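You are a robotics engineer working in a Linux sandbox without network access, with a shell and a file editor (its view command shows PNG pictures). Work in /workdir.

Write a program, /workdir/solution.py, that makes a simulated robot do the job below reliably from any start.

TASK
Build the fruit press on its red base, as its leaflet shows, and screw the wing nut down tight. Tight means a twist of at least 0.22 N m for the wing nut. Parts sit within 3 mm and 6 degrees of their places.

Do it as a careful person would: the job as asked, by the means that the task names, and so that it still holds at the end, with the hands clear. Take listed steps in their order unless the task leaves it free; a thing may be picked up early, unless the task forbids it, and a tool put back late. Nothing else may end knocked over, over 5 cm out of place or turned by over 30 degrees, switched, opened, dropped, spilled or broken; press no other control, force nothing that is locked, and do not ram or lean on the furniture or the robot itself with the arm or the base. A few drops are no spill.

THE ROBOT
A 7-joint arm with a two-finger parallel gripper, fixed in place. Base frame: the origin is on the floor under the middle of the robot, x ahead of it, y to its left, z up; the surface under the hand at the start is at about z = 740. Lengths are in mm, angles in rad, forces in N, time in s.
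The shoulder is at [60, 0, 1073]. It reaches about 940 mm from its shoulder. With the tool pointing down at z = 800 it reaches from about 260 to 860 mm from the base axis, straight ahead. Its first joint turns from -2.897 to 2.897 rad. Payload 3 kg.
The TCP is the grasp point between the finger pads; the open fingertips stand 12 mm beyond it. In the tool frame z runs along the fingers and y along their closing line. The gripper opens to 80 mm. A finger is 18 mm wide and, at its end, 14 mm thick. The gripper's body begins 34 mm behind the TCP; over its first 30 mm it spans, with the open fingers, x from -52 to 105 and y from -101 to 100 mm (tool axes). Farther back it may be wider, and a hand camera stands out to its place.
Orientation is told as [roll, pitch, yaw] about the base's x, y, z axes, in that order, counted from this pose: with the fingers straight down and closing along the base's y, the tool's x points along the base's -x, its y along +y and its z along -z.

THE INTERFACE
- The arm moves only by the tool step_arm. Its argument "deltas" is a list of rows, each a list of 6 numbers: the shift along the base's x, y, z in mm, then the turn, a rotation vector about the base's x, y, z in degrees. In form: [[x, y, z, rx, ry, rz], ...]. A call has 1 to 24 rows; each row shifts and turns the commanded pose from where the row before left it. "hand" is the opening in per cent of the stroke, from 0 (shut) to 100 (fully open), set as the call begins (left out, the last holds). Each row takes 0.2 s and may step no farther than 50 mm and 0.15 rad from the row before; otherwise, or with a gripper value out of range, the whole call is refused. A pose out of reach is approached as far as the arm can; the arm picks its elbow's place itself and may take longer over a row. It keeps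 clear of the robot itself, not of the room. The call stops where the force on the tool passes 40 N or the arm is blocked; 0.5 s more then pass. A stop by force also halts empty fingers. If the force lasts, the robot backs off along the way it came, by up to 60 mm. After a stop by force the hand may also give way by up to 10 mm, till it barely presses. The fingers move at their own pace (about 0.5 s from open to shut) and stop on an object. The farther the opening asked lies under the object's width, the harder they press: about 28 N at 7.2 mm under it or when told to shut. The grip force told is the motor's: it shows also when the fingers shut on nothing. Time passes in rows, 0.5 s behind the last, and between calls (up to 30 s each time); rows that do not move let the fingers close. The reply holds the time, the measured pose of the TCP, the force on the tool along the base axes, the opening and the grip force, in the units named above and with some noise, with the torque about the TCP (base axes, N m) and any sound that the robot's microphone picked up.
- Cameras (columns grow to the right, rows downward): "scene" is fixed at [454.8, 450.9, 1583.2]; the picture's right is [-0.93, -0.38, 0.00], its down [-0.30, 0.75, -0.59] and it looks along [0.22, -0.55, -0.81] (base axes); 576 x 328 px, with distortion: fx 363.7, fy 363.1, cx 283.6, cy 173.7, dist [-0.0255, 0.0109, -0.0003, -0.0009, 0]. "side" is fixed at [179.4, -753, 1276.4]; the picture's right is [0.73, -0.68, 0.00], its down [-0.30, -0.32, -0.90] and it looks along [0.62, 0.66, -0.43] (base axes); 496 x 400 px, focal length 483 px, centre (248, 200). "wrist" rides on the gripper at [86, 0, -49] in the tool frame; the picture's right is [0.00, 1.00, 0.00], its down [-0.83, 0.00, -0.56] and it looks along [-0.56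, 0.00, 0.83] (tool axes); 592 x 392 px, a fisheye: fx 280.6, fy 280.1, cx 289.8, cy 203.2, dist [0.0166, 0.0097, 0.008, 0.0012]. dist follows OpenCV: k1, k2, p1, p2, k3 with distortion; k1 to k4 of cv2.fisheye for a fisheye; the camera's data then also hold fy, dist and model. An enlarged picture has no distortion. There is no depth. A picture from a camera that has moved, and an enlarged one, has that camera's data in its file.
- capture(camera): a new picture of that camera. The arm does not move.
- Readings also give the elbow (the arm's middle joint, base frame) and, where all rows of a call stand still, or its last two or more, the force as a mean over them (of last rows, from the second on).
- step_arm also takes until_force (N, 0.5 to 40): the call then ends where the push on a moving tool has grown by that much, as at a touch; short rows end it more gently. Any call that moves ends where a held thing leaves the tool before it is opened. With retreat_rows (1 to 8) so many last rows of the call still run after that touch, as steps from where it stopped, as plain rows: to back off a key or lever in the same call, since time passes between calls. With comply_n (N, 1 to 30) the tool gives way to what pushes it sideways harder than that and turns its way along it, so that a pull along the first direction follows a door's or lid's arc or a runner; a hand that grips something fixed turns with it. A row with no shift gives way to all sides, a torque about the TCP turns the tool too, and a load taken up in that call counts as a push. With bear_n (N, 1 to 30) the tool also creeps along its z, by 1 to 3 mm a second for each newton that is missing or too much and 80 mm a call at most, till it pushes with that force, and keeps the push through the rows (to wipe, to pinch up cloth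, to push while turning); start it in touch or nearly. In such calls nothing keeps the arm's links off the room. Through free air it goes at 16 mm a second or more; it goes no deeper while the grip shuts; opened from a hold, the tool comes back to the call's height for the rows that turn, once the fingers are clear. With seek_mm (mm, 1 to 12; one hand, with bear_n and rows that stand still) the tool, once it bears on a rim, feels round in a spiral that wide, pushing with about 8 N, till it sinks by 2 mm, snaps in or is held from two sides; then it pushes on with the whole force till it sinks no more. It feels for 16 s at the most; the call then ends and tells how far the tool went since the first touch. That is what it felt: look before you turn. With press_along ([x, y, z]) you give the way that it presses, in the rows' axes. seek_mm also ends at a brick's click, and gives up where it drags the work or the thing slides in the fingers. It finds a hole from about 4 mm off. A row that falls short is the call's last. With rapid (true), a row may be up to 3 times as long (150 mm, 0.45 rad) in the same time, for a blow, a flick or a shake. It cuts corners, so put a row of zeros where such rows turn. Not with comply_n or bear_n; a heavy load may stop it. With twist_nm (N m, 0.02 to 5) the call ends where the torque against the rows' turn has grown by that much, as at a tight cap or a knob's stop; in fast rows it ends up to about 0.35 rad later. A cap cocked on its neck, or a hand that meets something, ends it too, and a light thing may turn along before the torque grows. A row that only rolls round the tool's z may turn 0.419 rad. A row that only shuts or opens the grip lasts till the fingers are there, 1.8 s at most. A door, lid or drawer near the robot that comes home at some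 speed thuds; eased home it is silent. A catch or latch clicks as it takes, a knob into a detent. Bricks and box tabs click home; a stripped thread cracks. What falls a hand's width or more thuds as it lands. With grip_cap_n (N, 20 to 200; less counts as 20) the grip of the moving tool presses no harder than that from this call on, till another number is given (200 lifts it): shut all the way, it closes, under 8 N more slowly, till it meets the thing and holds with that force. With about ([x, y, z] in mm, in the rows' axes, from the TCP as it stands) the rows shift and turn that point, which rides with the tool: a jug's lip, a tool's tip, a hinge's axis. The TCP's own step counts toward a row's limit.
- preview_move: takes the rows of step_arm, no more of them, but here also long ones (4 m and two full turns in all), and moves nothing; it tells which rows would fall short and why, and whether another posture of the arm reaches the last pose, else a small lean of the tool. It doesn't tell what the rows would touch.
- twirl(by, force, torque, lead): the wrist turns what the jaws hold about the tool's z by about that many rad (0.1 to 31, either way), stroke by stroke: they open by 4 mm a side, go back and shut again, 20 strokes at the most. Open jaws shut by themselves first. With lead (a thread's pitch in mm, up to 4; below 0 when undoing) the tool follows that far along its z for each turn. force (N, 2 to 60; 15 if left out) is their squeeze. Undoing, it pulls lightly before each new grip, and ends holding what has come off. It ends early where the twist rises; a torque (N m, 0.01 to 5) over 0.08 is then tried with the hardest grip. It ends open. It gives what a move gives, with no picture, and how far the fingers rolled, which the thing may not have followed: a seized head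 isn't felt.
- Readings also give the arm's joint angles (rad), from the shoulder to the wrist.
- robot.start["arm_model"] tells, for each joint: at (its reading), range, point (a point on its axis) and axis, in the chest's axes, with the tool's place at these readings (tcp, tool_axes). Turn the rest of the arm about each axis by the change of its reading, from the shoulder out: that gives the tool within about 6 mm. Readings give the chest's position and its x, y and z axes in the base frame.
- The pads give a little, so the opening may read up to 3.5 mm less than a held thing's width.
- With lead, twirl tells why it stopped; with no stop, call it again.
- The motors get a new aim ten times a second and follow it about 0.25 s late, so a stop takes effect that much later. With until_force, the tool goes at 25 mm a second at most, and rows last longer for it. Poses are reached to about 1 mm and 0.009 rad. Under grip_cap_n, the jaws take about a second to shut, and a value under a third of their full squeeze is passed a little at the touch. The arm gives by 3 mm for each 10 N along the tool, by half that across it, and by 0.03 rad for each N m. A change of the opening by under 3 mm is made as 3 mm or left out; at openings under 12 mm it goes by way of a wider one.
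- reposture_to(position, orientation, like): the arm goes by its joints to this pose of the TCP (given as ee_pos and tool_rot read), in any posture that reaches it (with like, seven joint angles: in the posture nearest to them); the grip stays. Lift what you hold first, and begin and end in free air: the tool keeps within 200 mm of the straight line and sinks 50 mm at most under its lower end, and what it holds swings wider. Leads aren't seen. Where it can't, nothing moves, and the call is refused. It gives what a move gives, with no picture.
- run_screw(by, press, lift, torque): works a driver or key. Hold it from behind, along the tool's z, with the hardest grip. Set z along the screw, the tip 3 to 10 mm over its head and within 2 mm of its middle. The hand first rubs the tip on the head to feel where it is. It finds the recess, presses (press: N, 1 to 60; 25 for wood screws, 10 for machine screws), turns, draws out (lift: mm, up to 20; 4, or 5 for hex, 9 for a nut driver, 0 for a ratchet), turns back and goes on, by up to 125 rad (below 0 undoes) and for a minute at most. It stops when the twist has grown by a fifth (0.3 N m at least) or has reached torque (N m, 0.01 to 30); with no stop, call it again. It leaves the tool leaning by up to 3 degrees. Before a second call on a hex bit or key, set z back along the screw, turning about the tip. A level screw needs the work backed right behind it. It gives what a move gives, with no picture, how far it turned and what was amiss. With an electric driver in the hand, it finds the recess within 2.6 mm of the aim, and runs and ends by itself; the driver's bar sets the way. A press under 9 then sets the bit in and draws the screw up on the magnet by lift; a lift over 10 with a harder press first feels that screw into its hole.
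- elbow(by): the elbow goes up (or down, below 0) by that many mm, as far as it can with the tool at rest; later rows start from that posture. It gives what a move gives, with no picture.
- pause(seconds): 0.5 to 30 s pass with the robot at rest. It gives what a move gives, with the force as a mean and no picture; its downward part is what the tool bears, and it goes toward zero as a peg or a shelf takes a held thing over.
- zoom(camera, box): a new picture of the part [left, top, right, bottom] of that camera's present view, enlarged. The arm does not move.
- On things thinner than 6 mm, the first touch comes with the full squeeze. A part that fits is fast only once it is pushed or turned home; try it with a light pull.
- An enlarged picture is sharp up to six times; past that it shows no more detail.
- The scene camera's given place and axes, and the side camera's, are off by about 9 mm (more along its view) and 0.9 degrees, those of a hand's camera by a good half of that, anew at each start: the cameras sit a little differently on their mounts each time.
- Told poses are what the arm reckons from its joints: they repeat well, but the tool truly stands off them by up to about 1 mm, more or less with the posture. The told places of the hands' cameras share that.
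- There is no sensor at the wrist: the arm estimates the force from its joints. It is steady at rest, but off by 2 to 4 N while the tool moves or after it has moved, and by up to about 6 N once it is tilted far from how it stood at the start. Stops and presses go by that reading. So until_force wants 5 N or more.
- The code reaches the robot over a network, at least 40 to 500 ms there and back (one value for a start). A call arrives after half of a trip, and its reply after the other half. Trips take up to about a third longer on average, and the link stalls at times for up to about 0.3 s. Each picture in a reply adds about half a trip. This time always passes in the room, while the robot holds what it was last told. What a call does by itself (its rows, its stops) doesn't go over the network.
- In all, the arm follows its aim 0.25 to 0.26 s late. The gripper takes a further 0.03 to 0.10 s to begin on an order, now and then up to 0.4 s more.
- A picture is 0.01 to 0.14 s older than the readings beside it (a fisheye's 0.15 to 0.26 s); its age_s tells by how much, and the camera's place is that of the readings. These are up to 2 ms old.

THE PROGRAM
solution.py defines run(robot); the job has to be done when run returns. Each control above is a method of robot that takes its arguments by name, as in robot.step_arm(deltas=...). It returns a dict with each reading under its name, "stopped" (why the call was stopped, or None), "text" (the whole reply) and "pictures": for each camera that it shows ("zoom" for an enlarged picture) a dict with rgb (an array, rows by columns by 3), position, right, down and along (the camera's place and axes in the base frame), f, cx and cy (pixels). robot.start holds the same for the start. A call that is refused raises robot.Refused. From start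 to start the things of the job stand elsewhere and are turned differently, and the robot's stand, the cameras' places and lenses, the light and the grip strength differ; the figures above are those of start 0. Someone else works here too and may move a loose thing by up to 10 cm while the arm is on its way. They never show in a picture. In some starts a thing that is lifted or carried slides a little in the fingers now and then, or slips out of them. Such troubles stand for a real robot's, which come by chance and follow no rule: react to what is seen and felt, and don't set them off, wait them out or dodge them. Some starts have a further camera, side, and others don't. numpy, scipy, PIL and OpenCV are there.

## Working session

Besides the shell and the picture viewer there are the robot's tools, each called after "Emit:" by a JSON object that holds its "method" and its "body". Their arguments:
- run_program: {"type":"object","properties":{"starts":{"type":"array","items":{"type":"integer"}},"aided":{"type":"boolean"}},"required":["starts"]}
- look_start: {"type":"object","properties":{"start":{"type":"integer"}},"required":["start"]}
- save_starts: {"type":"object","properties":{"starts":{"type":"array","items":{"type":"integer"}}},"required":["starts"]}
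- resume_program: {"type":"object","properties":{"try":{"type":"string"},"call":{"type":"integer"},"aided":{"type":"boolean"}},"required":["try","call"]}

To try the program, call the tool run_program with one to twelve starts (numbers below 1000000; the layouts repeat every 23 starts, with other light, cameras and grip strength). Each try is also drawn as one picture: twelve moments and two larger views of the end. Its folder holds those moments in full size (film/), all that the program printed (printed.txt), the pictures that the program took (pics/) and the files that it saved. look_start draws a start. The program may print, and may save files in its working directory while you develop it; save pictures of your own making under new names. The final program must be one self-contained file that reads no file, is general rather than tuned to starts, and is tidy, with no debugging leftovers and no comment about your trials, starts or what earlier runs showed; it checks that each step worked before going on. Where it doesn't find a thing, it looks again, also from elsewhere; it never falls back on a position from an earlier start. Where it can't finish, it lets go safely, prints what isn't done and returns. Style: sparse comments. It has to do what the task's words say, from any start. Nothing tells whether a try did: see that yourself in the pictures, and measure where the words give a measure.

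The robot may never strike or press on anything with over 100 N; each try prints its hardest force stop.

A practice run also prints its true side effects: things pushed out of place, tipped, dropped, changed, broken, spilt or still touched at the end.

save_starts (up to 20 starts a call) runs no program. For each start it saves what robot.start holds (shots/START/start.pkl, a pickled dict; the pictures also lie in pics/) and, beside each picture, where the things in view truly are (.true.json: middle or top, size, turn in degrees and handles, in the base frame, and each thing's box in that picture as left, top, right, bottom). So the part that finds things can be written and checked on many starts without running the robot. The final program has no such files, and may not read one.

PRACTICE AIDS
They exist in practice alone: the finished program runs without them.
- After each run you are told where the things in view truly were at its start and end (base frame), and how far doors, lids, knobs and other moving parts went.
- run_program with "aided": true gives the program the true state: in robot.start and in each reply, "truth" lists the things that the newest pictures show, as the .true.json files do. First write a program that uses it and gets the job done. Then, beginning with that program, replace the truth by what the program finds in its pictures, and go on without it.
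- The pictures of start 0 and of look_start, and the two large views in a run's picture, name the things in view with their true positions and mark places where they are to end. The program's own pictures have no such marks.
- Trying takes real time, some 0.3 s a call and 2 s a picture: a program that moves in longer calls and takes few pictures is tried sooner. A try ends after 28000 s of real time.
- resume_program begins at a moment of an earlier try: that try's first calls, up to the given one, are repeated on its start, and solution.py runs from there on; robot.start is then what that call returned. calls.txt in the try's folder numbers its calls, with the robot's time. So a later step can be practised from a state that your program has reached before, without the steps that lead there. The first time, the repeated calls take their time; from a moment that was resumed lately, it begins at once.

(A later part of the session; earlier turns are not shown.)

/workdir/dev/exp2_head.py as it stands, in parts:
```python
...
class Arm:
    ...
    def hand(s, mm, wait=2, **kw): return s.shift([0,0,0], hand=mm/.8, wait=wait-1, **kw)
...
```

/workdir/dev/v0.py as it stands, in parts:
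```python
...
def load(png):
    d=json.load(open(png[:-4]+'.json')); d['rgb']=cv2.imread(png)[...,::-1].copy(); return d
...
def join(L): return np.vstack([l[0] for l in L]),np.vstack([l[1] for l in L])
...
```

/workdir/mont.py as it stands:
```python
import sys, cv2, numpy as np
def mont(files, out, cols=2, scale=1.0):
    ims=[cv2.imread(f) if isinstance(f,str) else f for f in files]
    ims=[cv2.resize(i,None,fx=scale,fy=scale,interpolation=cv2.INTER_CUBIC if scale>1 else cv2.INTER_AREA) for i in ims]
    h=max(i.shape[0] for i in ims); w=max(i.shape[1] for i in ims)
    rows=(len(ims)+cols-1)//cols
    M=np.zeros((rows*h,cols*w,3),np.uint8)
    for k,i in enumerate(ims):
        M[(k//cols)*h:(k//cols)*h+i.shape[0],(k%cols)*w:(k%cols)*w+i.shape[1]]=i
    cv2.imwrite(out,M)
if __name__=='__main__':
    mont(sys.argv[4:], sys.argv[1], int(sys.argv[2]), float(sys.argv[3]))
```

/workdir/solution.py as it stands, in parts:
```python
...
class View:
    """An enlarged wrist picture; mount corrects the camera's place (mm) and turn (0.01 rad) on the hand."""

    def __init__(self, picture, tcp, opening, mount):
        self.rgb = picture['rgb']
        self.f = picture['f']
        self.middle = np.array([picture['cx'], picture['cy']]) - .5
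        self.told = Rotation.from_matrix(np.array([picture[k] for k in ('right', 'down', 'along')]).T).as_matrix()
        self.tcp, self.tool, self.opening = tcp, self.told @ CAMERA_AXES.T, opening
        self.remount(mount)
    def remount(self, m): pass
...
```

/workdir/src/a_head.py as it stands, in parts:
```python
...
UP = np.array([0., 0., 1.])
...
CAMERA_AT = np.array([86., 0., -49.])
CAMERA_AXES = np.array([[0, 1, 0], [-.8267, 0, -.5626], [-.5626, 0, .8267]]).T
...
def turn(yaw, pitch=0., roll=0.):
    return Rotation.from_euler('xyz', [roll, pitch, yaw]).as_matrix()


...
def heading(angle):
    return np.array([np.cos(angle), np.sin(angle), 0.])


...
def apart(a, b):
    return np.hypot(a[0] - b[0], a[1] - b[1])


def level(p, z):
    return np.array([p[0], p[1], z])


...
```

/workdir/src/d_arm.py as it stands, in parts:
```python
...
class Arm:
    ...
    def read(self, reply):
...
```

```bash
cd /workdir; cat > src/b_view.py <<'E'
# ---------------------------------------------------------------- pictures
# A shape is an array of edge points, each row a place and a tangent.

def circle(radius, z, count=None):
    a = np.linspace(0, 2 * np.pi, count or int(16 + radius), endpoint=False)
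    return np.c_[radius * np.cos(a), radius * np.sin(a), 0 * a + z, -np.sin(a), np.cos(a), 0 * a]


def line(a, b, count):
    a, b = np.array(a, float), np.array(b, float)
    return np.c_[np.linspace(a, b, count + 2)[1:-1], np.tile((b - a) / np.linalg.norm(b - a), (count, 1))]


def oblong(x, y, z, counts=(3, 5)):
    corners = np.array([[-x, -y, z], [x, -y, z], [x, y, z], [-x, y, z]])
    return np.vstack([line(corners[i - 1], corners[i], counts[1 - i % 2]) for i in range(4)])


def placed(shape, p, axes=np.eye(3)):
    return np.c_[shape[:, :3] @ axes.T + p, shape[:, 3:] @ axes.T]


def sample(image, pixels):
    return cv2.remap(image, pixels.astype(np.float32), None, cv2.INTER_LINEAR, borderMode=cv2.BORDER_REPLICATE)


class View:
    """An enlarged wrist picture; mount corrects the camera's place (mm) and turn (0.01 rad) on the hand."""

    def __init__(self, picture, tcp, opening, mount):
        self.rgb = picture['rgb'].astype(np.float32)
        self.soft = cv2.GaussianBlur(np.sqrt(self.rgb * 255), (0, 0), .8)
        self.f = picture['f']
        self.middle = np.array([picture['cx'], picture['cy']]) - .5
        self.told = Rotation.from_matrix(np.array([picture[k] for k in ('right', 'down', 'along')]).T).as_matrix()
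        self.tcp, self.tool, self.opening = tcp, self.told @ CAMERA_AXES.T, opening
        self.remount(mount)

    def remount(self, mount):
        self.axes = self.told @ Rotation.from_rotvec(mount[3:] / 100).as_matrix()
        self.eye = self.tcp + self.tool @ (CAMERA_AT + mount[:3])

    def pixels(self, points):
        q = (points - self.eye) @ self.axes
        return self.f * q[..., :2] / np.maximum(q[..., 2:], 1e-3) + self.middle

    def shows(self, points):
        """Which points lie in the picture and not behind the hand."""
        u = self.pixels(points)
        inside = ((u > 3) & (u < np.array(self.rgb.shape[1::-1]) - 4)).all(-1)
        eye, ends = (self.eye - self.tcp) @ self.tool, (points - self.tcp) @ self.tool
        x, y, z = np.moveaxis(eye + (ends - eye) * ((eye[0] - 9) / np.maximum(eye[0] - ends[..., :1], 1e-3)), -1, 0)
        beside = np.abs(y) - self.opening / 2
        return inside & ~((ends[..., 0] < 9) & ((z < -30) | (z < 14) & (beside > -2) & (beside < 24)))

    def colour(self, points):
        """The middling colour at the points: log(red / green), log(green / blue), log(green)."""
        r, g, b = np.log(sample(self.rgb, self.pixels(points)[None])[0] + 4).T
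        return np.median([r - g, g - b, g], axis=1)

    def edges(self, shape, reach):
        """For each edge point the likeliest picture edge within reach pixels, its normal, and whether there is one."""
        u = self.pixels(shape[:, :3])
        along = self.pixels(shape[:, :3] + shape[:, 3:] * .05) - u
        along /= np.linalg.norm(along, axis=1, keepdims=True) + 1e-9
        normal = along[:, ::-1] * [1, -1]
        offsets = np.arange(-reach - 2, reach + 2.01, .5)
        across = u[:, None] + normal[:, None] * offsets[:, None]
        profile = np.mean([sample(self.soft, across + along[:, None] * k) for k in (-1.5, 0, 1.5)], 0)
        slope = np.linalg.norm(profile[:, 2:] - profile[:, :-2], axis=2)
        peak = (slope[:, 1:-1] >= slope[:, 2:]) & (slope[:, 1:-1] > slope[:, :-2])
        best = (peak * np.sqrt(slope[:, 1:-1]) * np.exp(-(offsets[2:-2] / reach) ** 2)).argmax(1)
        rows = np.arange(len(u))
        a, b, c = (slope[rows, best + i] for i in range(3))
        off = offsets[best + 2] + .25 * (a - c) / np.minimum(a - 2 * b + c, -1e-6)
        return u + normal * off[:, None], normal, peak[rows, best] & (b > 1.5) & self.shows(shape[:, :3])

    def grain(self, points):
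        """Edge directions on a level grid of points, as complex numbers of twice their angle."""
        flat = cv2.GaussianBlur(sample(self.soft, self.pixels(points)), (0, 0), .6)
        slope = cv2.Sobel(flat, -1, 1, 0) / 8 + 1j * cv2.Sobel(flat, -1, 0, 1) / 8
        return -(slope ** 2).sum(2) / ((np.abs(slope) ** 2).sum(2) + 20) * self.shows(points)

    def search(self, shape, centre, half, yaws=(0.,), count=6, cell=1.5):
        """The best places of an upright shape on the level of centre, as (score, place, yaw)."""
        margin, n = int(np.hypot(*shape[:, :2].T).max() / cell) + 2, int(half / cell)
        steps = np.arange(-n - margin, n + margin + 1) * cell
        grid = np.dstack(np.meshgrid(steps, steps) + (np.zeros((len(steps),) * 2),)) + centre
        grains = {z: self.grain(grid + UP * z).astype(np.complex64) for z in np.unique(shape[:, 2])}
        scores = np.zeros((len(yaws), 2 * n + 1, 2 * n + 1), np.float32)
        for score, yaw in zip(scores, yaws):
            for x, y, z, tx, ty, _ in placed(shape, 0, turn(yaw)):
                i, j = margin + round(y / cell), margin + round(x / cell)
                window = grains[min(grains, key=lambda k: abs(k - z))][i:i + 2 * n + 1, j:j + 2 * n + 1]
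                score += (window * np.complex64((tx - 1j * ty) ** 2 / len(shape))).real
        best = scores.max(0)
        peaks = np.argwhere((best == cv2.dilate(best, np.ones((9, 9)))) & (best > .1))
        peaks = sorted(peaks, key=lambda at: -best[tuple(at)])[:count]
        return [(best[i, j], grid[i + margin, j + margin], yaws[scores[:, i, j].argmax()]) for i, j in peaks]


def fit(views, model, start, spread, reaches=(3, 1.5, 1, 1)):
    """Moves the numbers of model(numbers, view) till its edges lie on the pictures' edges; reaches are in mm.

    Returns the numbers and the share of the visible edge points that found their edge.
    """
    x = start = np.array(start, float)
    for reach in reaches:
        found, shown = [], 0
        for view in views:
            shape = model(x, view)
            scale = view.f / ((shape[:, :3].mean(0) - view.eye) @ view.axes[:, 2])
            found.append(view.edges(shape, np.clip(reach * scale, 2, 40)) + (np.clip(scale, 1.5, 4),))
            shown += view.shows(shape[:, :3]).sum()

        def misses(x):
            gaps = [((view.pixels(model(x, view)[:, :3]) - u) * normal).sum(1)[ok] / scale
                    for view, (u, normal, ok, scale) in zip(views, found)]
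            return np.concatenate(gaps)

        def costs(x, soft=max(.25, reach / 5)):
            gaps = misses(x) / soft
            return np.r_[np.sign(gaps) * np.sqrt(np.log1p(gaps ** 2)), (x - start) / spread]

        x = least_squares(costs, x, x_scale=spread, max_nfev=8).x
    return x, (np.abs(misses(x)) < .5).sum() / max(shown, len(shape) / 3)
E
cat > dev/lib.py <<'E'
import glob, pickle, json, sys, time
for _n in sorted(glob.glob('/workdir/src/[a-y]_*.py')): exec(compile(open(_n).read(), _n, 'exec'))
np.set_printoptions(precision=2, suppress=True, linewidth=220)
sys.path.append('/workdir'); from mont import mont
def views(run):
    L = pickle.load(open(run + '/views.pkl', 'rb')); out = []
    for d, f in zip(L, sorted(glob.glob(run + '/pics/*_zoom.png'))):
        pic = dict(d['pic'], rgb=cv2.imread(f)[..., ::-1]); v = View(pic, d['tcp'], d['opening'], d['mount']); v.d = d; v.file = f; out.append(v)
    return out
def truth(s):
    out = []
    for f in glob.glob('/workdir/shots/%d/pics/*.true.json' % s):
        for t in json.load(open(f))['things']:
            if not any(t['centre'] == o['centre'] for o in out): out.append(t)
    return out
def draw(v, shapes, scale=1, col=(0, 255, 0)):
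    im = cv2.resize(v.rgb[..., ::-1].astype(np.uint8), None, fx=scale, fy=scale, interpolation=cv2.INTER_CUBIC).copy()
    for sh in shapes:
        for u, ok in zip((v.pixels(sh[:, :3]) + .5) * scale - .5, v.shows(sh[:, :3])):
            if np.all(abs(u) < 5000): cv2.circle(im, tuple(np.round(u * 16).astype(int)), 18, col if ok else (255, 0, 255), -1, cv2.LINE_AA, 4)
    return im
def dbg(*a): print(*a)
E
cat > dev/t1.py <<'E'
exec(open('/workdir/dev/lib.py').read())
S=dict(hoop=(np.vstack([circle(56,13),circle(37,13)]),circle(46,13)),
 strainer=(np.vstack([circle(34,2.5),circle(10.5,16),circle(6.8,16)]),circle(25,2.5)),
 pressing_plate=(np.vstack([circle(35,12),circle(14.3,26),circle(7.3,26)]),circle(27,12)),
 block=(np.vstack([circle(23,24),circle(8.3,24)]),circle(16,24)),
 collar=(np.vstack([circle(14.5,9),circle(7.4,9)]),circle(11,9)),
 nut=(np.vstack([circle(11.8,22),circle(6.7,22)]+[line([s*13,k*3.7,22],[s*29,k*3.7,22],6) for s in(-1,1) for k in(-1,1)]),circle(9,22)))
for s in map(int,sys.argv[1:]):
    V=views('/workdir/runs/018_start%d'%s); Tr=truth(s)
    for name,(sh,face) in S.items():
        T=[t['centre'] for t in Tr if name.replace('_',' ') in t['name']]; R=[]; t0=time.time()
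        for i,v in enumerate(V):
            for sc,p,yaw in v.search(sh,v.d['target'],230,np.arange(0,np.pi,.2) if name=='nut' else [0.],3):
                R.append((sc,i,p,v.colour(placed(face,p)[:,:3])-v.colour(placed(circle(np.hypot(*sh[:,:2].T).max()+15,0),p)[:,:3]), any(apart(p,t)<15 for t in T)))
        R.sort(key=lambda r:-r[0])
        if name=='nut': print(s,name,' '.join('%.2f@%s%s'%(r[0],r[2][:2].round().astype(int),r[3]) for r in R[:4]),'%.1fs'%(time.time()-t0))
        else: print(s,name,'T',' '.join('%.2f%s'%(r[0],r[3]) for r in [r for r in R if r[4]][:2]),'F',' '.join('%.2f%s'%(r[0],r[3]) for r in [r for r in R if not r[4]][:2]))
E
python3 dev/t1.py 0 1 4 6 10
```

```text
0 hoop T 0.96[ 0.72  0.02 -0.1 ] 0.95[ 1.03  0.11 -0.32] F 0.66[ 0.47  0.12 -0.82] 0.61[-0.12 -0.09 -0.56]
0 strainer T 0.91[-0.03 -0.03  0.54] 0.89[-0.03 -0.02  0.42] F 0.79[ 0.17  0.14 -0.11] 0.78[ 0.28  0.3  -0.34]
0 pressing_plate T 0.87[ 0.13  0.11 -0.02] 0.84[ 0.25  0.28 -0.34] F 0.72[-0.03 -0.03  0.54] 0.71[-0.02 -0.03  0.47]
0 block T 0.97[0.08 0.27 0.55] 0.97[0.13 0.21 0.49] F 0.63[ 0.12  0.35 -0.11] 0.61[ 1.19  0.26 -0.61]
0 collar T 0.92[0.23 1.73 0.1 ] F 0.93[-0.01  0.    0.14] 0.93[-0.03 -0.07  0.25]
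0 nut 0.69@[662 240][ 0.   -0.01 -0.31] 0.68@[656 240][-0.02 -0.03 -0.18] 0.60@[ 652 -196][-0.03 -0.03  0.41] 0.58@[822 507][-0.15 -0.19  0.96] 1.1s
1 hoop T 0.97[ 1.17  0.1  -0.55] 0.58[ 1.08  0.07 -0.45] F 0.61[ 0.19  0.03 -0.67] 0.56[ 0.45  0.08 -0.57]
1 strainer T 0.94[-0.01 -0.02  0.33] F 0.76[-0.01  0.01  0.71] 0.76[ 0.22  0.11 -0.26]
1 pressing_plate T 0.92[ 0.33  0.24 -0.47] 0.90[ 0.21  0.11 -0.23] F 0.70[-0.01 -0.02  0.34] 0.59[0.1  0.23 0.38]
1 block T 0.97[0.12 0.32 0.8 ] 0.96[0.12 0.28 0.89] F 0.72[-0.01  0.    0.67] 0.70[ 1.29  0.3  -2.  ]
1 collar T 0.92[0.22 1.21 0.36] F 0.95[0.01 0.03 0.09] 0.94[0.01 0.03 0.14]
1 nut 0.81@[422  75][-0.01 -0.04 -0.48] 0.67@[423  78][-0.   -0.03 -0.52] 0.57@[676 524][-0.15 -0.2  -0.65] 0.57@[ 382 -282][-0.01 -0.02  0.35] 1.0s
4 hoop T 0.96[ 0.87  0.03 -0.46] F 0.68[ 0.35  0.03 -1.11] 0.58[ 0.9  -0.01 -0.92]
4 strainer T 0.87[-0.01 -0.03  0.19] F 0.88[-1.4  -0.    0.43] 0.79[ 0.33  0.23 -0.29]
4 pressing_plate T 0.89[ 0.31  0.21 -0.52] 0.83[ 0.32  0.25 -0.45] F 0.81[-1.38 -0.    0.42] 0.68[-0.01 -0.03  0.18]
4 block T 0.98[0.14 0.32 0.79] 0.96[0.14 0.2  0.42] F 0.66[ 1.7   0.47 -2.2 ] 0.62[ 0.3   0.38 -0.09]
4 collar T 0.97[0.22 1.24 0.2 ] 0.94[0.22 1.5  0.07] F 0.86[-0.05 -0.08  0.24] 0.84[-0.01 -0.    0.18]
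4 nut 0.68@[712 206][-0.02 -0.1  -0.46] 0.60@[ 654 -176][0.14 0.07 0.26] 0.57@[423  16][-0.01 -0.02  0.22] 0.55@[658 110][-0.31  0.    0.72] 1.0s
6 hoop T 0.94[ 0.63 -0.   -0.32] 0.86[ 0.67  0.   -0.28] F 0.67[ 0.57  0.06 -1.34] 0.67[ 0.62  0.1  -1.61]
6 strainer T 0.77[-0.01 -0.02  0.17] F 0.74[ 0.33  0.3  -0.35] 0.65[ 0.36  0.44 -0.33]
6 pressing_plate T 0.92[ 0.31  0.26 -0.37] 0.92[ 0.31  0.27 -0.22] F 0.63[-0.01 -0.02  0.16] 0.58[ 1.45  0.34 -2.05]
6 block T 0.98[0.13 0.18 0.44] 0.97[0.02 0.08 1.24] F 0.66[ 1.27  0.51 -1.95] 0.64[ 0.33  0.71 -0.08]
6 collar T 0.97[0.19 1.83 0.66] 0.97[0.18 1.72 0.72] F 0.92[-0.02 -0.04  0.21] 0.91[ 0.  -0.   0.2]
6 nut 0.73@[579 442][ 0.15 -0.01 -1.03] 0.70@[579 441][ 0.04 -0.05 -0.51] 0.56@[672 732][-0.05 -0.08 -0.44] 0.55@[429  28][-0.01 -0.01  0.19] 1.0s
10 hoop T 0.97[ 1.05  0.12 -0.37] 0.61[ 0.88  0.05 -0.06] F 0.62[-0.24 -0.16  0.33] 0.59[ 0.3   0.12 -0.6 ]
10 strainer T 0.87[-0.03 -0.03  0.58] 0.85[-0.02 -0.02  0.5 ] F 0.68[ 0.3   0.3  -0.47] 0.67[0.17 0.42 0.08]
10 pressing_plate T 0.87[ 0.29  0.27 -0.46] 0.62[ 0.24  0.18 -0.25] F 0.72[-0.03 -0.03  0.58] 0.65[-0.03 -0.02  0.57]
10 block T 0.97[0.1  0.21 0.84] 0.97[0.09 0.2  0.93] F 0.70[ 0.19  0.59 -0.95] 0.59[ 1.04  0.15 -0.47]
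10 collar T 0.97[0.18 1.43 0.73] F 0.91[-0.01 -0.02  0.16] 0.79[ 0.01 -0.09 -0.82]
10 nut 0.60@[ 596 -201][-0.03 -0.02  0.44] 0.57@[384 202][ 0.   -0.02 -0.56] 0.57@[678 722][-0.06 -0.13 -0.64] 0.55@[ 598 -195][-0.02 -0.03  0.61] 1.0s
```

```bash
cd /workdir; ls runs/013_start1/pics/*zoom.png runs/014_start1/pics/*zoom.png; python3 mont.py pics/m1.png 3 1 $(ls runs/013_start1/pics/*zoom.png | tail -3) $(ls runs/014_start1/pics/*zoom.png | head -3)
```

```text
runs/013_start1/pics/306_zoom.png
runs/013_start1/pics/309_zoom.png
runs/013_start1/pics/314_zoom.png
runs/013_start1/pics/335_zoom.png
runs/013_start1/pics/351_zoom.png
runs/013_start1/pics/367_zoom.png
runs/013_start1/pics/371_zoom.png
runs/014_start1/pics/372_zoom.png
runs/014_start1/pics/384_zoom.png
runs/014_start1/pics/386_zoom.png
runs/014_start1/pics/389_zoom.png
runs/014_start1/pics/396_zoom.png
runs/014_start1/pics/402_zoom.png
runs/014_start1/pics/408_zoom.png
runs/014_start1/pics/415_zoom.png
runs/014_start1/pics/421_zoom.png
```

View /workdir/pics/m1.png

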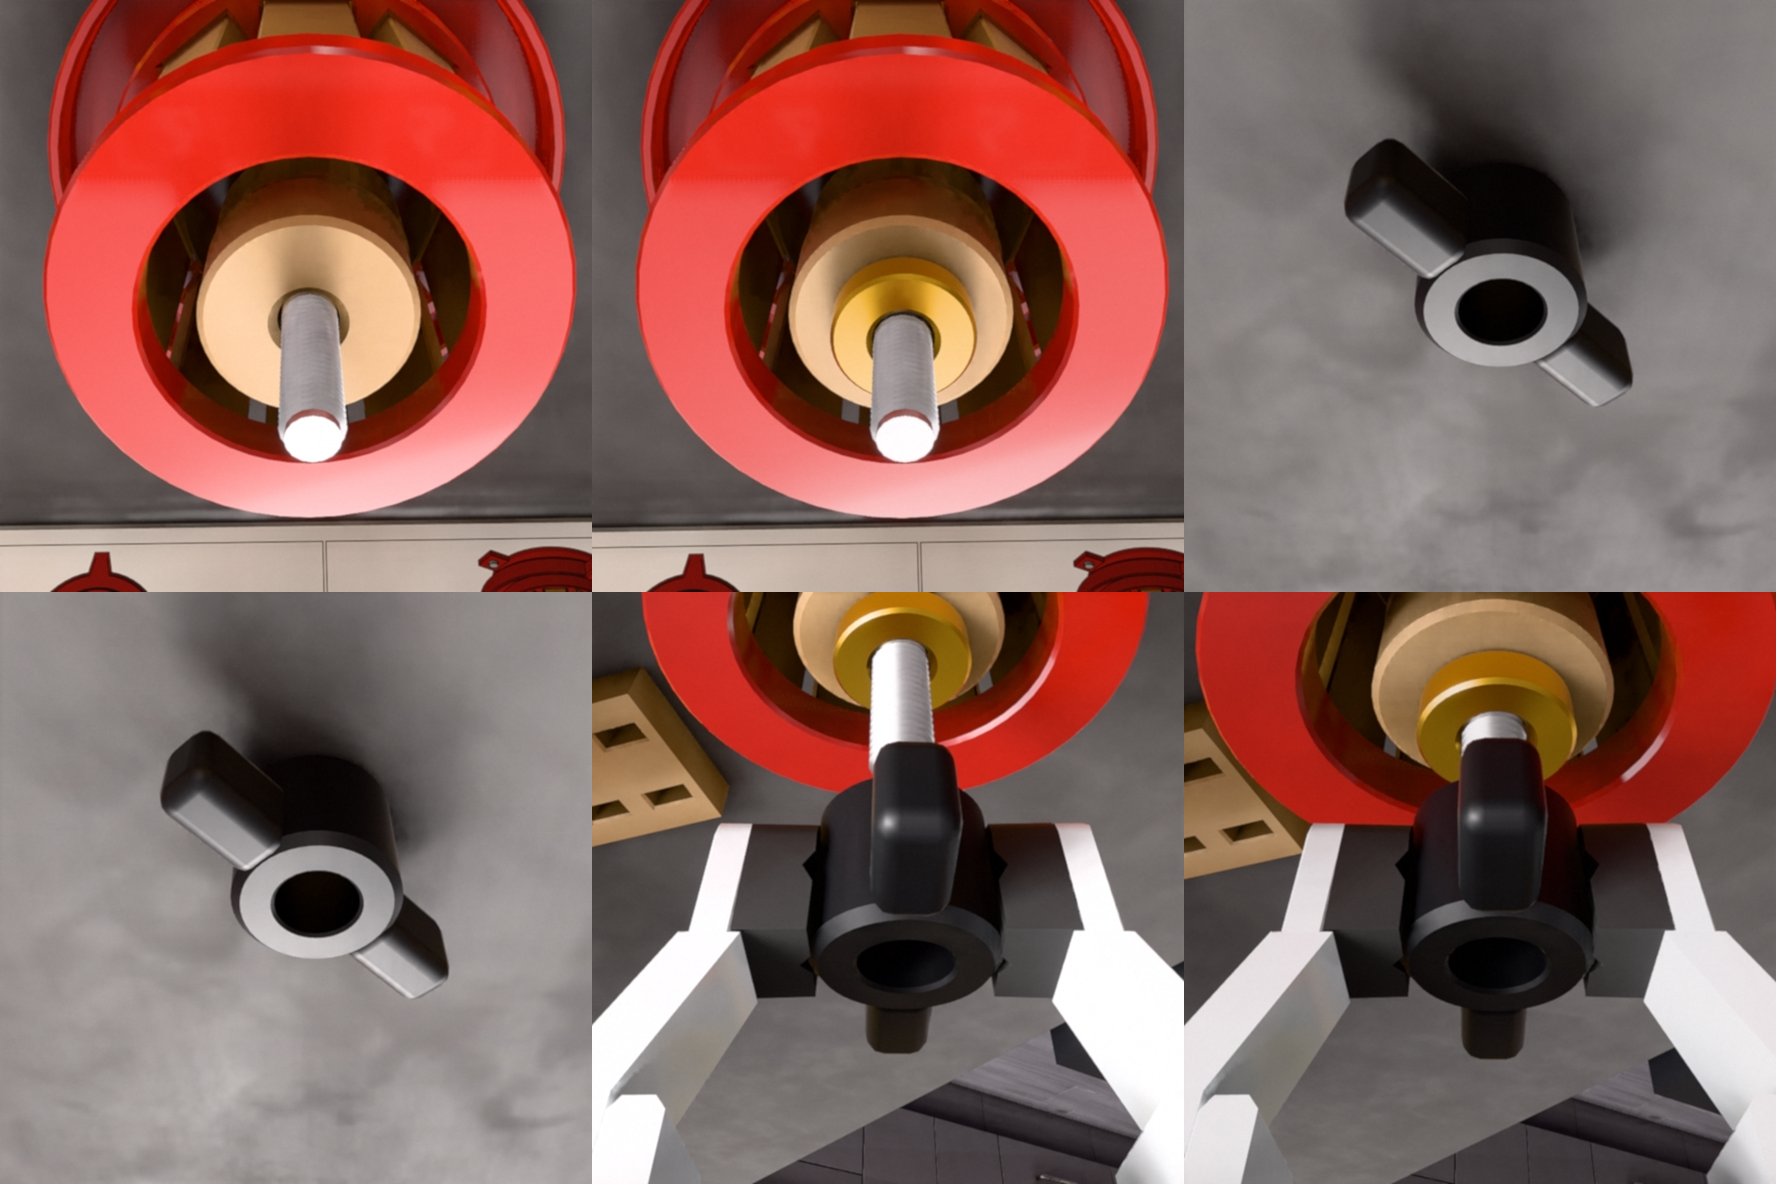

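```bash
cd /workdir; cat >> dev/lib.py <<'E'
M1 = np.array([-2.85,-0.53,2.92,0.32,0.15,0.22])
def old(png, opening=80, mount=M1):
    d = json.load(open(png[:-4] + '.json')); d['rgb'] = cv2.imread(png)[..., ::-1]
    told = Rotation.from_matrix(np.array([d[k] for k in ('right', 'down', 'along')]).T).as_matrix()
    tcp = np.array(d['position']) - told @ CAMERA_AXES.T @ CAMERA_AT
    return View(d, tcp, opening, np.r_[CAMERA_AXES @ mount[:3], mount[3:]] if CAMFRAME else mount)
CAMFRAME = False
E
cat > dev/t2.py <<'E'
exec(open('/workdir/dev/lib.py').read())
hub=np.vstack([circle(11.5,22),circle(6.7,22)])
v=old('runs/013_start1/pics/371_zoom.png')
x,q=fit([v],lambda x,v:placed(hub,x),[422.8,73.6,740],[5,5,5]); print(x,q)
ims=[]
for yaw in [0.72]:
  for z0,z1 in [(6,21),(4,19)]:
    W=np.vstack([line([s*13,k*4,z],[s*28,k*4,z],8) for s in(-1,1) for k in(-1,1) for z in (z0,z1)]+[line([s*29,-4,z],[s*29,4,z],4) for s in (-1,1) for z in (z0,z1)])
    v.rgb=255*(v.rgb/255)**.7
    ims.append(draw(v,[placed(np.vstack([hub,W]),x,turn(yaw))],1.5))
mont(ims,'pics/m1.png',2)
for f,op in (('runs/014_start1/pics/384_zoom.png',24.6),):
  for CAMFRAME in (False,True):
    v=old(f,op)
    x,q=fit([v],lambda x,v:placed(hub,v.tcp+x-[0,0,17]),[0,0,0],[5,5,5]); print(x,q,v.tcp)
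E
python3 dev/t2.py
```

```text
[423.45  76.04 740.36] 0.9795918367346939
[-2.76  0.55 -0.1 ] 0.8181818181818182 [ 611.75 -150.5   926.86]
[0.09 0.56 0.13] 0.8260869565217391 [ 611.75 -150.5   926.86]
```

View /workdir/pics/m1.png

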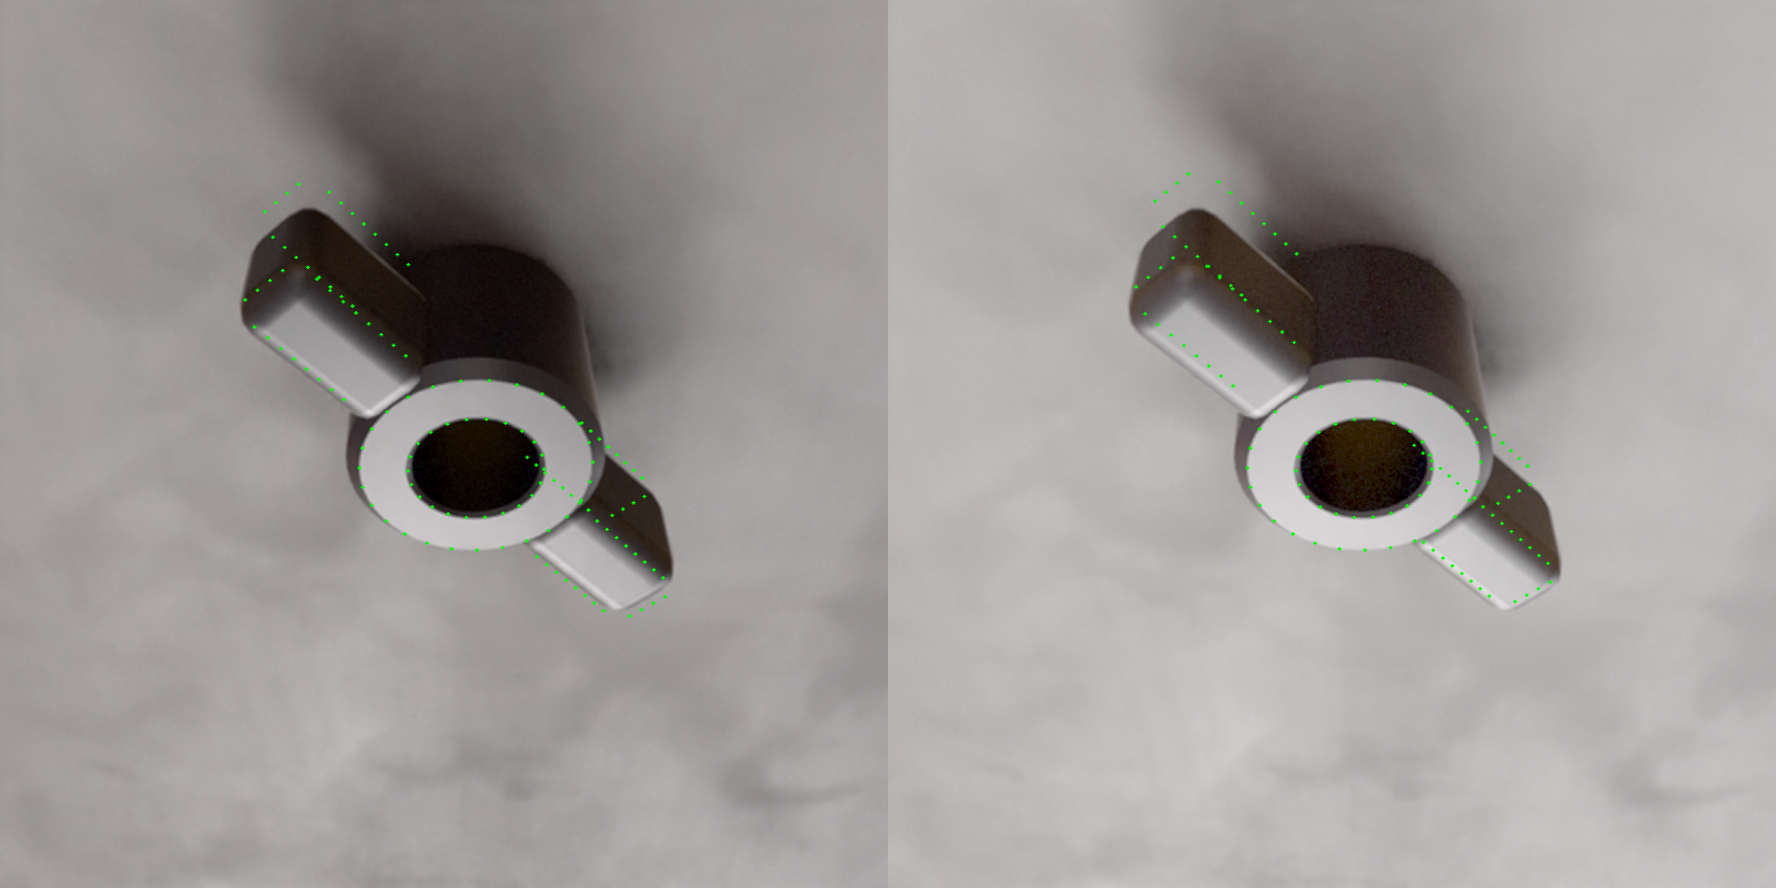

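```bash
cd /workdir; sed -i 's/^CAMFRAME = False/CAMFRAME = True/' dev/lib.py; cat > dev/t3.py <<'E'
exec(open('/workdir/dev/lib.py').read())
POCK=np.vstack([placed(oblong(6.6,12.6,44.2,(2,4)),46*heading(k*np.pi/5),turn(k*np.pi/5)) for k in range(10)])
BASE=np.vstack([POCK,circle(57,44.2),circle(36.9,44.2),circle(76,40)])
TOPS=np.vstack([placed(oblong(5,10.5,90.7,(2,4)),[x,y,0]) for x in(-23,23) for y in range(-76,77,38)])
ims=[]
def flat(v,c,yaw,half,res):
    g=np.arange(-half,half+res/2,res); P=np.dstack(np.meshgrid(g,-g)+(np.zeros((len(g),)*2),))@turn(yaw).T+c
    im=sample(v.rgb,v.pixels(P))[...,::-1].astype(np.uint8).copy()
    for k in range(-half//10*10+10,half,10):
        i=int((k+half)/res); im[i,::6]=255; im[::6,i]=255
    return im
for s in (0,3,9):
    V=views('/workdir/runs/018_start%d'%s); t0=time.time()
    R=sorted([(r[0],i,r[1],r[2]) for i,v in enumerate(V[:4]) for r in v.search(BASE,v.d['target'],230,np.arange(0,.62,.07),2)],key=lambda r:-r[0]); print(s,[(round(float(r[0]),2),r[1],r[2][:2]) for r in R[:4]],time.time()-t0)
    _,i,p,yaw=R[0]; x,q=fit([V[i]],lambda x,v:placed(BASE,x[:3],turn(x[3])),[*p,yaw],[10,10,10,.2]); print(x,q)
    ims.append(flat(V[i],x[:3]+UP*40,x[3] if x[3]<.31 else x[3]-np.pi/5,120,.4)); t0=time.time()
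    R=sorted([(r[0],i,r[1],r[2]) for i,v in enumerate(V[:4]) for r in v.search(TOPS,v.d['target'],230,np.arange(0,np.pi,.04),2)],key=lambda r:-r[0]); print(s,[(round(float(r[0]),2),r[1],r[2][:2]) for r in R[:4]],time.time()-t0)
    _,i,p,yaw=R[0]; x,q=fit([V[i]],lambda x,v:placed(TOPS,x[:3],turn(x[3])),[*p,yaw],[10,10,1,.2]); print(x,q,np.mean([t['centre'] for t in truth(s) if 'stave' in t['name']],0))
    ims.append(flat(V[i],x[:3]+UP*20,x[3],120,.4))
mont(ims[::2]+ims[1::2],'pics/m1.png',3)
E
python3 dev/t3.py
```

```text
0 [(0.81, 1, array([759.5, -96. ])), (0.44, 1, array([740. , -91.5])), (0.4, 0, array([ 761., -102.])), (0.27, 0, array([ 744.5, -112.5]))] 1.2764770984649658
[763.21 -97.55 728.18  -0.02] 0.456973293768546
0 [(0.69, 1, array([833. , 118.5])), (0.63, 1, array([831.5,  79.5])), (0.55, 2, array([831.5, 162. ])), (0.54, 2, array([831.5, 124.5]))] 2.9585914611816406
[835.08 119.42 735.7    3.1 ] 0.5145631067961165 [834.8 119.  788. ]
3 [(0.8, 1, array([714.5, -99. ])), (0.44, 1, array([ 734., -102.])), (0.26, 0, array([ 710., -114.])), (0.26, 0, array([ 713. , -100.5]))] 1.2658095359802246
[713.36 -99.63 741.13   0.01] 0.3590504451038576
3 [(0.65, 2, array([732.5, 142.5])), (0.58, 2, array([747.5, 178.5])), (0.48, 1, array([735.5, 150. ])), (0.44, 1, array([720.5, 114. ]))] 2.9477508068084717
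[730.81 143.01 743.79   2.76] 0.5566037735849056 [727.1 141.  788. ]
9 [(0.95, 1, array([660.5, -43.5])), (0.47, 1, array([639.5, -45. ])), (0.24, 0, array([ 699.5, -178.5])), (0.22, 2, array([524., 213.]))] 1.278639554977417
[659.83 -43.28 742.65  -0.03] 0.45103857566765576
9 [(0.81, 2, array([732.5, 220.5])), (0.67, 2, array([719. , 256.5])), (0.29, 1, array([855.5, -70.5])), (0.29, 1, array([ 854., -147.]))] 2.9277257919311523
[731.89 220.85 741.48   0.35] 0.6833333333333333 [734.5 215.1 788. ]
```

View /workdir/pics/m1.png

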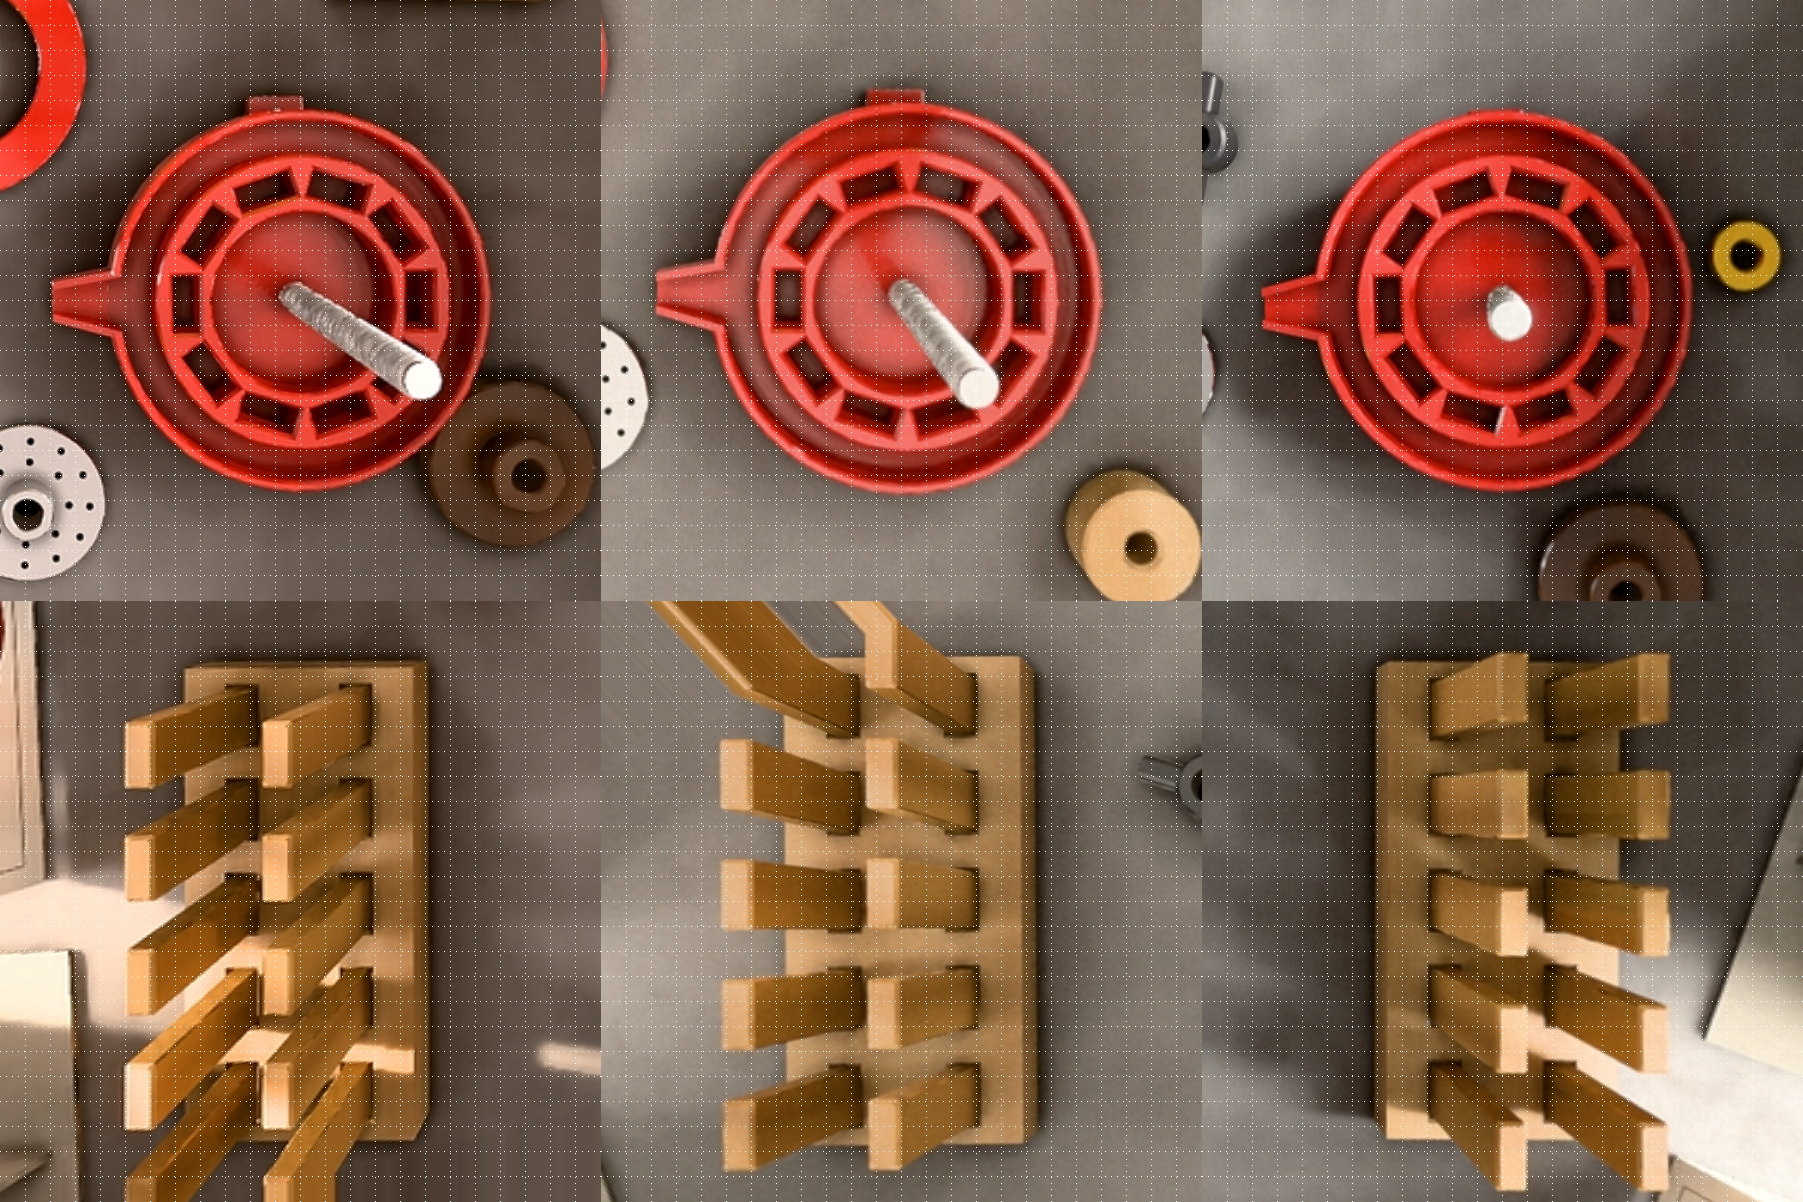

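```bash
cd /workdir; python3 - <<'E'
s=open('src/b_view.py').read()
s=s.replace('''        """The middling colour at the points: log(red / green), log(green / blue), log(green)."""
        r, g, b = np.log(sample(self.rgb, self.pixels(points)[None])[0] + 4).T
        return np.median([r - g, g - b, g], axis=1)
''','''        """The middling tint at the points, against the picture's grey: log(red / green), log(green / blue)."""
        everywhere, here = (-np.diff(np.log(rgb.reshape(-1, 3) + 4))
                            for rgb in (self.rgb[::6, ::6], sample(self.rgb, self.pixels(points)[None])))
        grey = np.vstack([everywhere[np.abs(everywhere).max(1) < .22], [0, 0]])
        return np.median(here, 0) - np.median(grey, 0)
''')
s=s.replace('''yaws=(0.,), count=6, cell=1.5):''','''yaws=(0.,), count=6):''')
s=s.replace('''        margin, n = int(np.hypot''','''        cell = 1.5 if half > 60 else 1.
        margin, n = int(np.hypot''')
open('src/b_view.py','w').write(s)
E
cat > src/c_parts.py <<'E'
# ---------------------------------------------------------------- the parts
# Heights count from a part's foot; seats, the spindle's tip and the pockets' rim from the table.

@dataclass(eq=False)
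class Kind:
    name: str
    radius: float
    height: float
    shape: np.ndarray
    face: np.ndarray
    tints: tuple
    width: float = 0.
    grip_height: float = 0.
    seats: tuple = ()
    yaws: tuple = (0.,)
    least_score: float = .65

    def spot(self, view, centre, half):
        """The parts of this kind that the view shows standing round centre."""
        parts = []
        for score, p, yaw in view.search(self.shape, centre, half, self.yaws):
            tint = view.colour(placed(self.face, p, turn(yaw))[:, :3])
            if score > self.least_score and all(low < t < high for t, (low, high) in zip(tint, self.tints)):
                x, _ = fit([view], lambda x, _: placed(self.shape, level(x, p[2]), turn(x[2])),
                           [p[0], p[1], yaw], [2, 2, .1], (2, 1, 1))
                parts.append(Part(self, level(x, p[2]), x[2], score))
        return parts


@dataclass(eq=False)
class Part:
    kind: Kind
    p: np.ndarray
    yaw: float = 0.
    score: float = 0.


def circles(*rings):
    return np.vstack([circle(*ring) for ring in rings])


RED, GREY, WOOD = ((.35, 4), (-.3, .8)), ((-.15, .12), (-.2, .15)), ((0, .6), (.1, 1.6))
TIP, RIM, POCKET_RADIUS, POCKET_STEP = 162., 44.2, 46., np.pi / 5
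STAVE_LENGTH, STAVE_SEAT, RACK_FLOOR = 85., 29.5, 5.7
STAVE_TOP = oblong(5, 10.5, STAVE_LENGTH)
RACK_PLACES = [np.array([x, y, RACK_FLOOR]) for x in (-23, 23) for y in range(-76, 77, 38)]
POCKETS = np.vstack([placed(oblong(6.6, 12.6, RIM, (2, 4)), POCKET_RADIUS * heading(a), turn(a))
                     for a in np.arange(10) * POCKET_STEP])
SPOUT = np.vstack([line([77, 12 * s, 40], [100, 7.5 * s, 40], 8) for s in (-1, 1)])
WINGS = np.vstack([line([13 * s, y, 21], [28 * s, y, 21], 5) for s, y in product((-1, 1), (-3.7, 3.7))]
                  + [line([28 * s, -4, 21], [28 * s, 4, 21], 2) for s in (-1, 1)])

BASE = Kind('red base', 77, 45, np.vstack([POCKETS, circles((57, RIM), (36.9, RIM), (76, 40))]), circle(55, RIM), RED,
            yaws=np.arange(0, POCKET_STEP, .07), least_score=.55)
RACK = Kind('rack', 100, 20, np.vstack([placed(oblong(5, 10.5, 85, (1, 3)), p) for p in RACK_PLACES]
                                       + [oblong(46, 95, 20, (14, 20))]), oblong(40, 85, 20), WOOD,
            yaws=np.arange(0, np.pi, .05), least_score=.4)
HOOP = Kind('top hoop', 56.5, 13, circles((55.8, 13), (37.1, 13)), circle(46, 13), RED, 20, 17, (107,))
PLATE = Kind('pressing plate', 35.5, 26, circles((35, 12), (14.1, 26), (7.4, 26)), circle(27, 12),
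             ((.08, .6), (.03, .55)), 30, 26, (46,))
STRAINER = Kind('strainer', 34, 16, circles((34, 2.5), (10.3, 16), (6.9, 16)), circle(25, 2.5), GREY, 22, 18, (30,))
BLOCK = Kind('pressing block', 24, 24, circles((22.7, 24), (8.5, 24)), circle(16, 24),
             ((-.05, .35), (-.03, .65)), 48, 19, (72, 96))
COLLAR = Kind('thrust collar', 15, 9, circles((14.4, 9), (7.5, 9)), circle(11, 9), ((-.1, .5), (.45, 4)), 30, 14, (120,))
NUT = Kind('wing nut', 29, 22, np.vstack([circles((11.6, 22), (6.7, 22)), WINGS]), circle(9, 22),
           ((-.3, .3), (-.3, .3)), 25, 17, (129,), np.arange(0, np.pi, .13), .5)
LOOSE = HOOP, PLATE, STRAINER, BLOCK, COLLAR, NUT
E
cat > dev/t4.py <<'E'
exec(open('/workdir/dev/lib.py').read())
for s in map(int,sys.argv[1:]):
    V=views('/workdir/runs/018_start%d'%s); Tr=truth(s); t0=time.time()
    base=max((p for v in V for p in BASE.spot(v,v.d['target'],230)),key=lambda p:p.score); out='%d base %.2f'%(s,base.score)
    rack=sorted((p for v in V for p in RACK.spot(v,v.d['target'],230)),key=lambda p:-p.score)
    out+=' rack %s %.0f'%([round(float(r.score),2) for r in rack[:3]], apart(rack[0].p,np.mean([t['centre'] for t in Tr if 'stave' in t['name']],0)))
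    got=[]
    for k in LOOSE:
        C=sorted((p for v in V for p in k.spot(v,v.d['target'],230)),key=lambda p:-p.score); n=0; out+=' | '+k.name.split()[-1]
        for c in C:
            if abs(c.p[1]-base.p[1])>520 or apart(c.p,base.p)>0 and apart(c.p,base.p)<60 or c.p[0]>base.p[0]+170 or any(apart(c.p,g.p)<.7*(g.kind.radius+k.radius) for g in got): continue
            T=[apart(c.p,t['centre']) for t in Tr if k.name.split()[-1] in t['name'] and ('strainer' in t['name'])==(k is STRAINER)]
            if n<len(k.seats): got.append(c); out+=' %.2f/%s'%(c.score,'%.0f'%min(T) if T else (c.p-base.p)[:2].round())
            else: out+=' (%.2f)'%c.score; break
            n+=1
    print(out,'%.0fs'%(time.time()-t0))
E
(python3 dev/t4.py 0 1 2 3 4 5 & python3 dev/t4.py 6 7 8 9 10 11; wait) | sort -n
```

```text
0 base 0.81 rack [0.64, 0.5, 0.48] 1 | hoop 0.96/3 | plate 0.87/1 | strainer 0.91/3 | block 0.97/4 0.95/6 | collar 0.92/6 | nut 0.70/[-96. 337.] 14s
1 base 0.85 rack [0.65, 0.59, 0.59] 2 | hoop 0.96/2 | plate 0.91/3 | strainer 0.93/2 | block 0.96/3 0.95/7 (0.66) | collar 0.92/5 | nut 0.80/[-189.  224.] 14s
2 base 0.86 rack [0.67, 0.58, 0.5] 9 | hoop 0.97/9 | plate 0.84/10 | strainer 0.89/11 | block 0.96/10 0.96/10 (0.70) | collar 0.98/7 | nut 0.74/[-145.  213.] 14s
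3 base 0.80 rack [0.53, 0.48, 0.42] 9 | hoop 0.91/9 | plate 0.92/1 | strainer 0.93/1 | block 0.92/9 0.92/11 (0.67) | collar 0.92/9 | nut 0.77/[-107.  246.] 13s
4 base 0.82 rack [0.74, 0.51, 0.47] 7 | hoop 0.95/6 | plate 0.88/2 | strainer 0.87/6 | block 0.97/9 0.96/7 | collar 0.97/5 | nut 0.74/[102.  58.] 14s
5 base 0.91 rack [0.75, 0.53, 0.52] 5 | hoop 0.95/7 | plate 0.94/9 | strainer 0.87/9 | block 0.97/8 0.96/8 (0.67) | collar 0.98/7 | nut 0.74/[-66. 158.] (0.53) 15s
6 base 0.90 rack [0.63, 0.58, 0.51] 1 | hoop 0.93/2 | plate 0.92/2 | strainer 0.76/2 | block 0.97/3 0.97/3 | collar 0.97/3 | nut 0.74/[-31. 389.] 14s
7 base 0.94 rack [0.66, 0.54, 0.48] 5 | hoop 0.96/4 | plate 0.82/3 | strainer 0.91/4 | block 0.97/4 0.94/2 | collar 0.95/4 | nut 0.69/[-79. 148.] 14s
8 base 0.90 rack [0.69, 0.5, 0.46] 7 | hoop 0.94/7 | plate 0.90/5 | strainer 0.81/5 | block 0.95/9 0.95/6 | collar 0.94/5 | nut 0.70/[-139.  339.] (0.50) 14s
9 base 0.95 rack [0.64, 0.46, 0.45] 6 | hoop 0.95/6 | plate 0.94/5 | strainer 0.88/6 | block 0.95/8 0.91/7 | collar 0.98/7 | nut 0.75/[-126.   72.] 13s
10 base 0.89 rack [0.89, 0.72, 0.62] 2 | hoop 0.97/2 | plate 0.87/2 | strainer 0.87/3 | block 0.97/3 0.96/1 (0.76) | collar 0.97/2 | nut 0.60/[-225.  152.] 14s
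11 base 0.85 rack [0.69, 0.47, 0.47] 9 | hoop 0.96/9 | plate 0.88/8 | strainer 0.93/12 | block 0.97/11 0.96/9 (0.72) | collar 0.98/10 | nut 0.78/[-110.    7.] 15s
```

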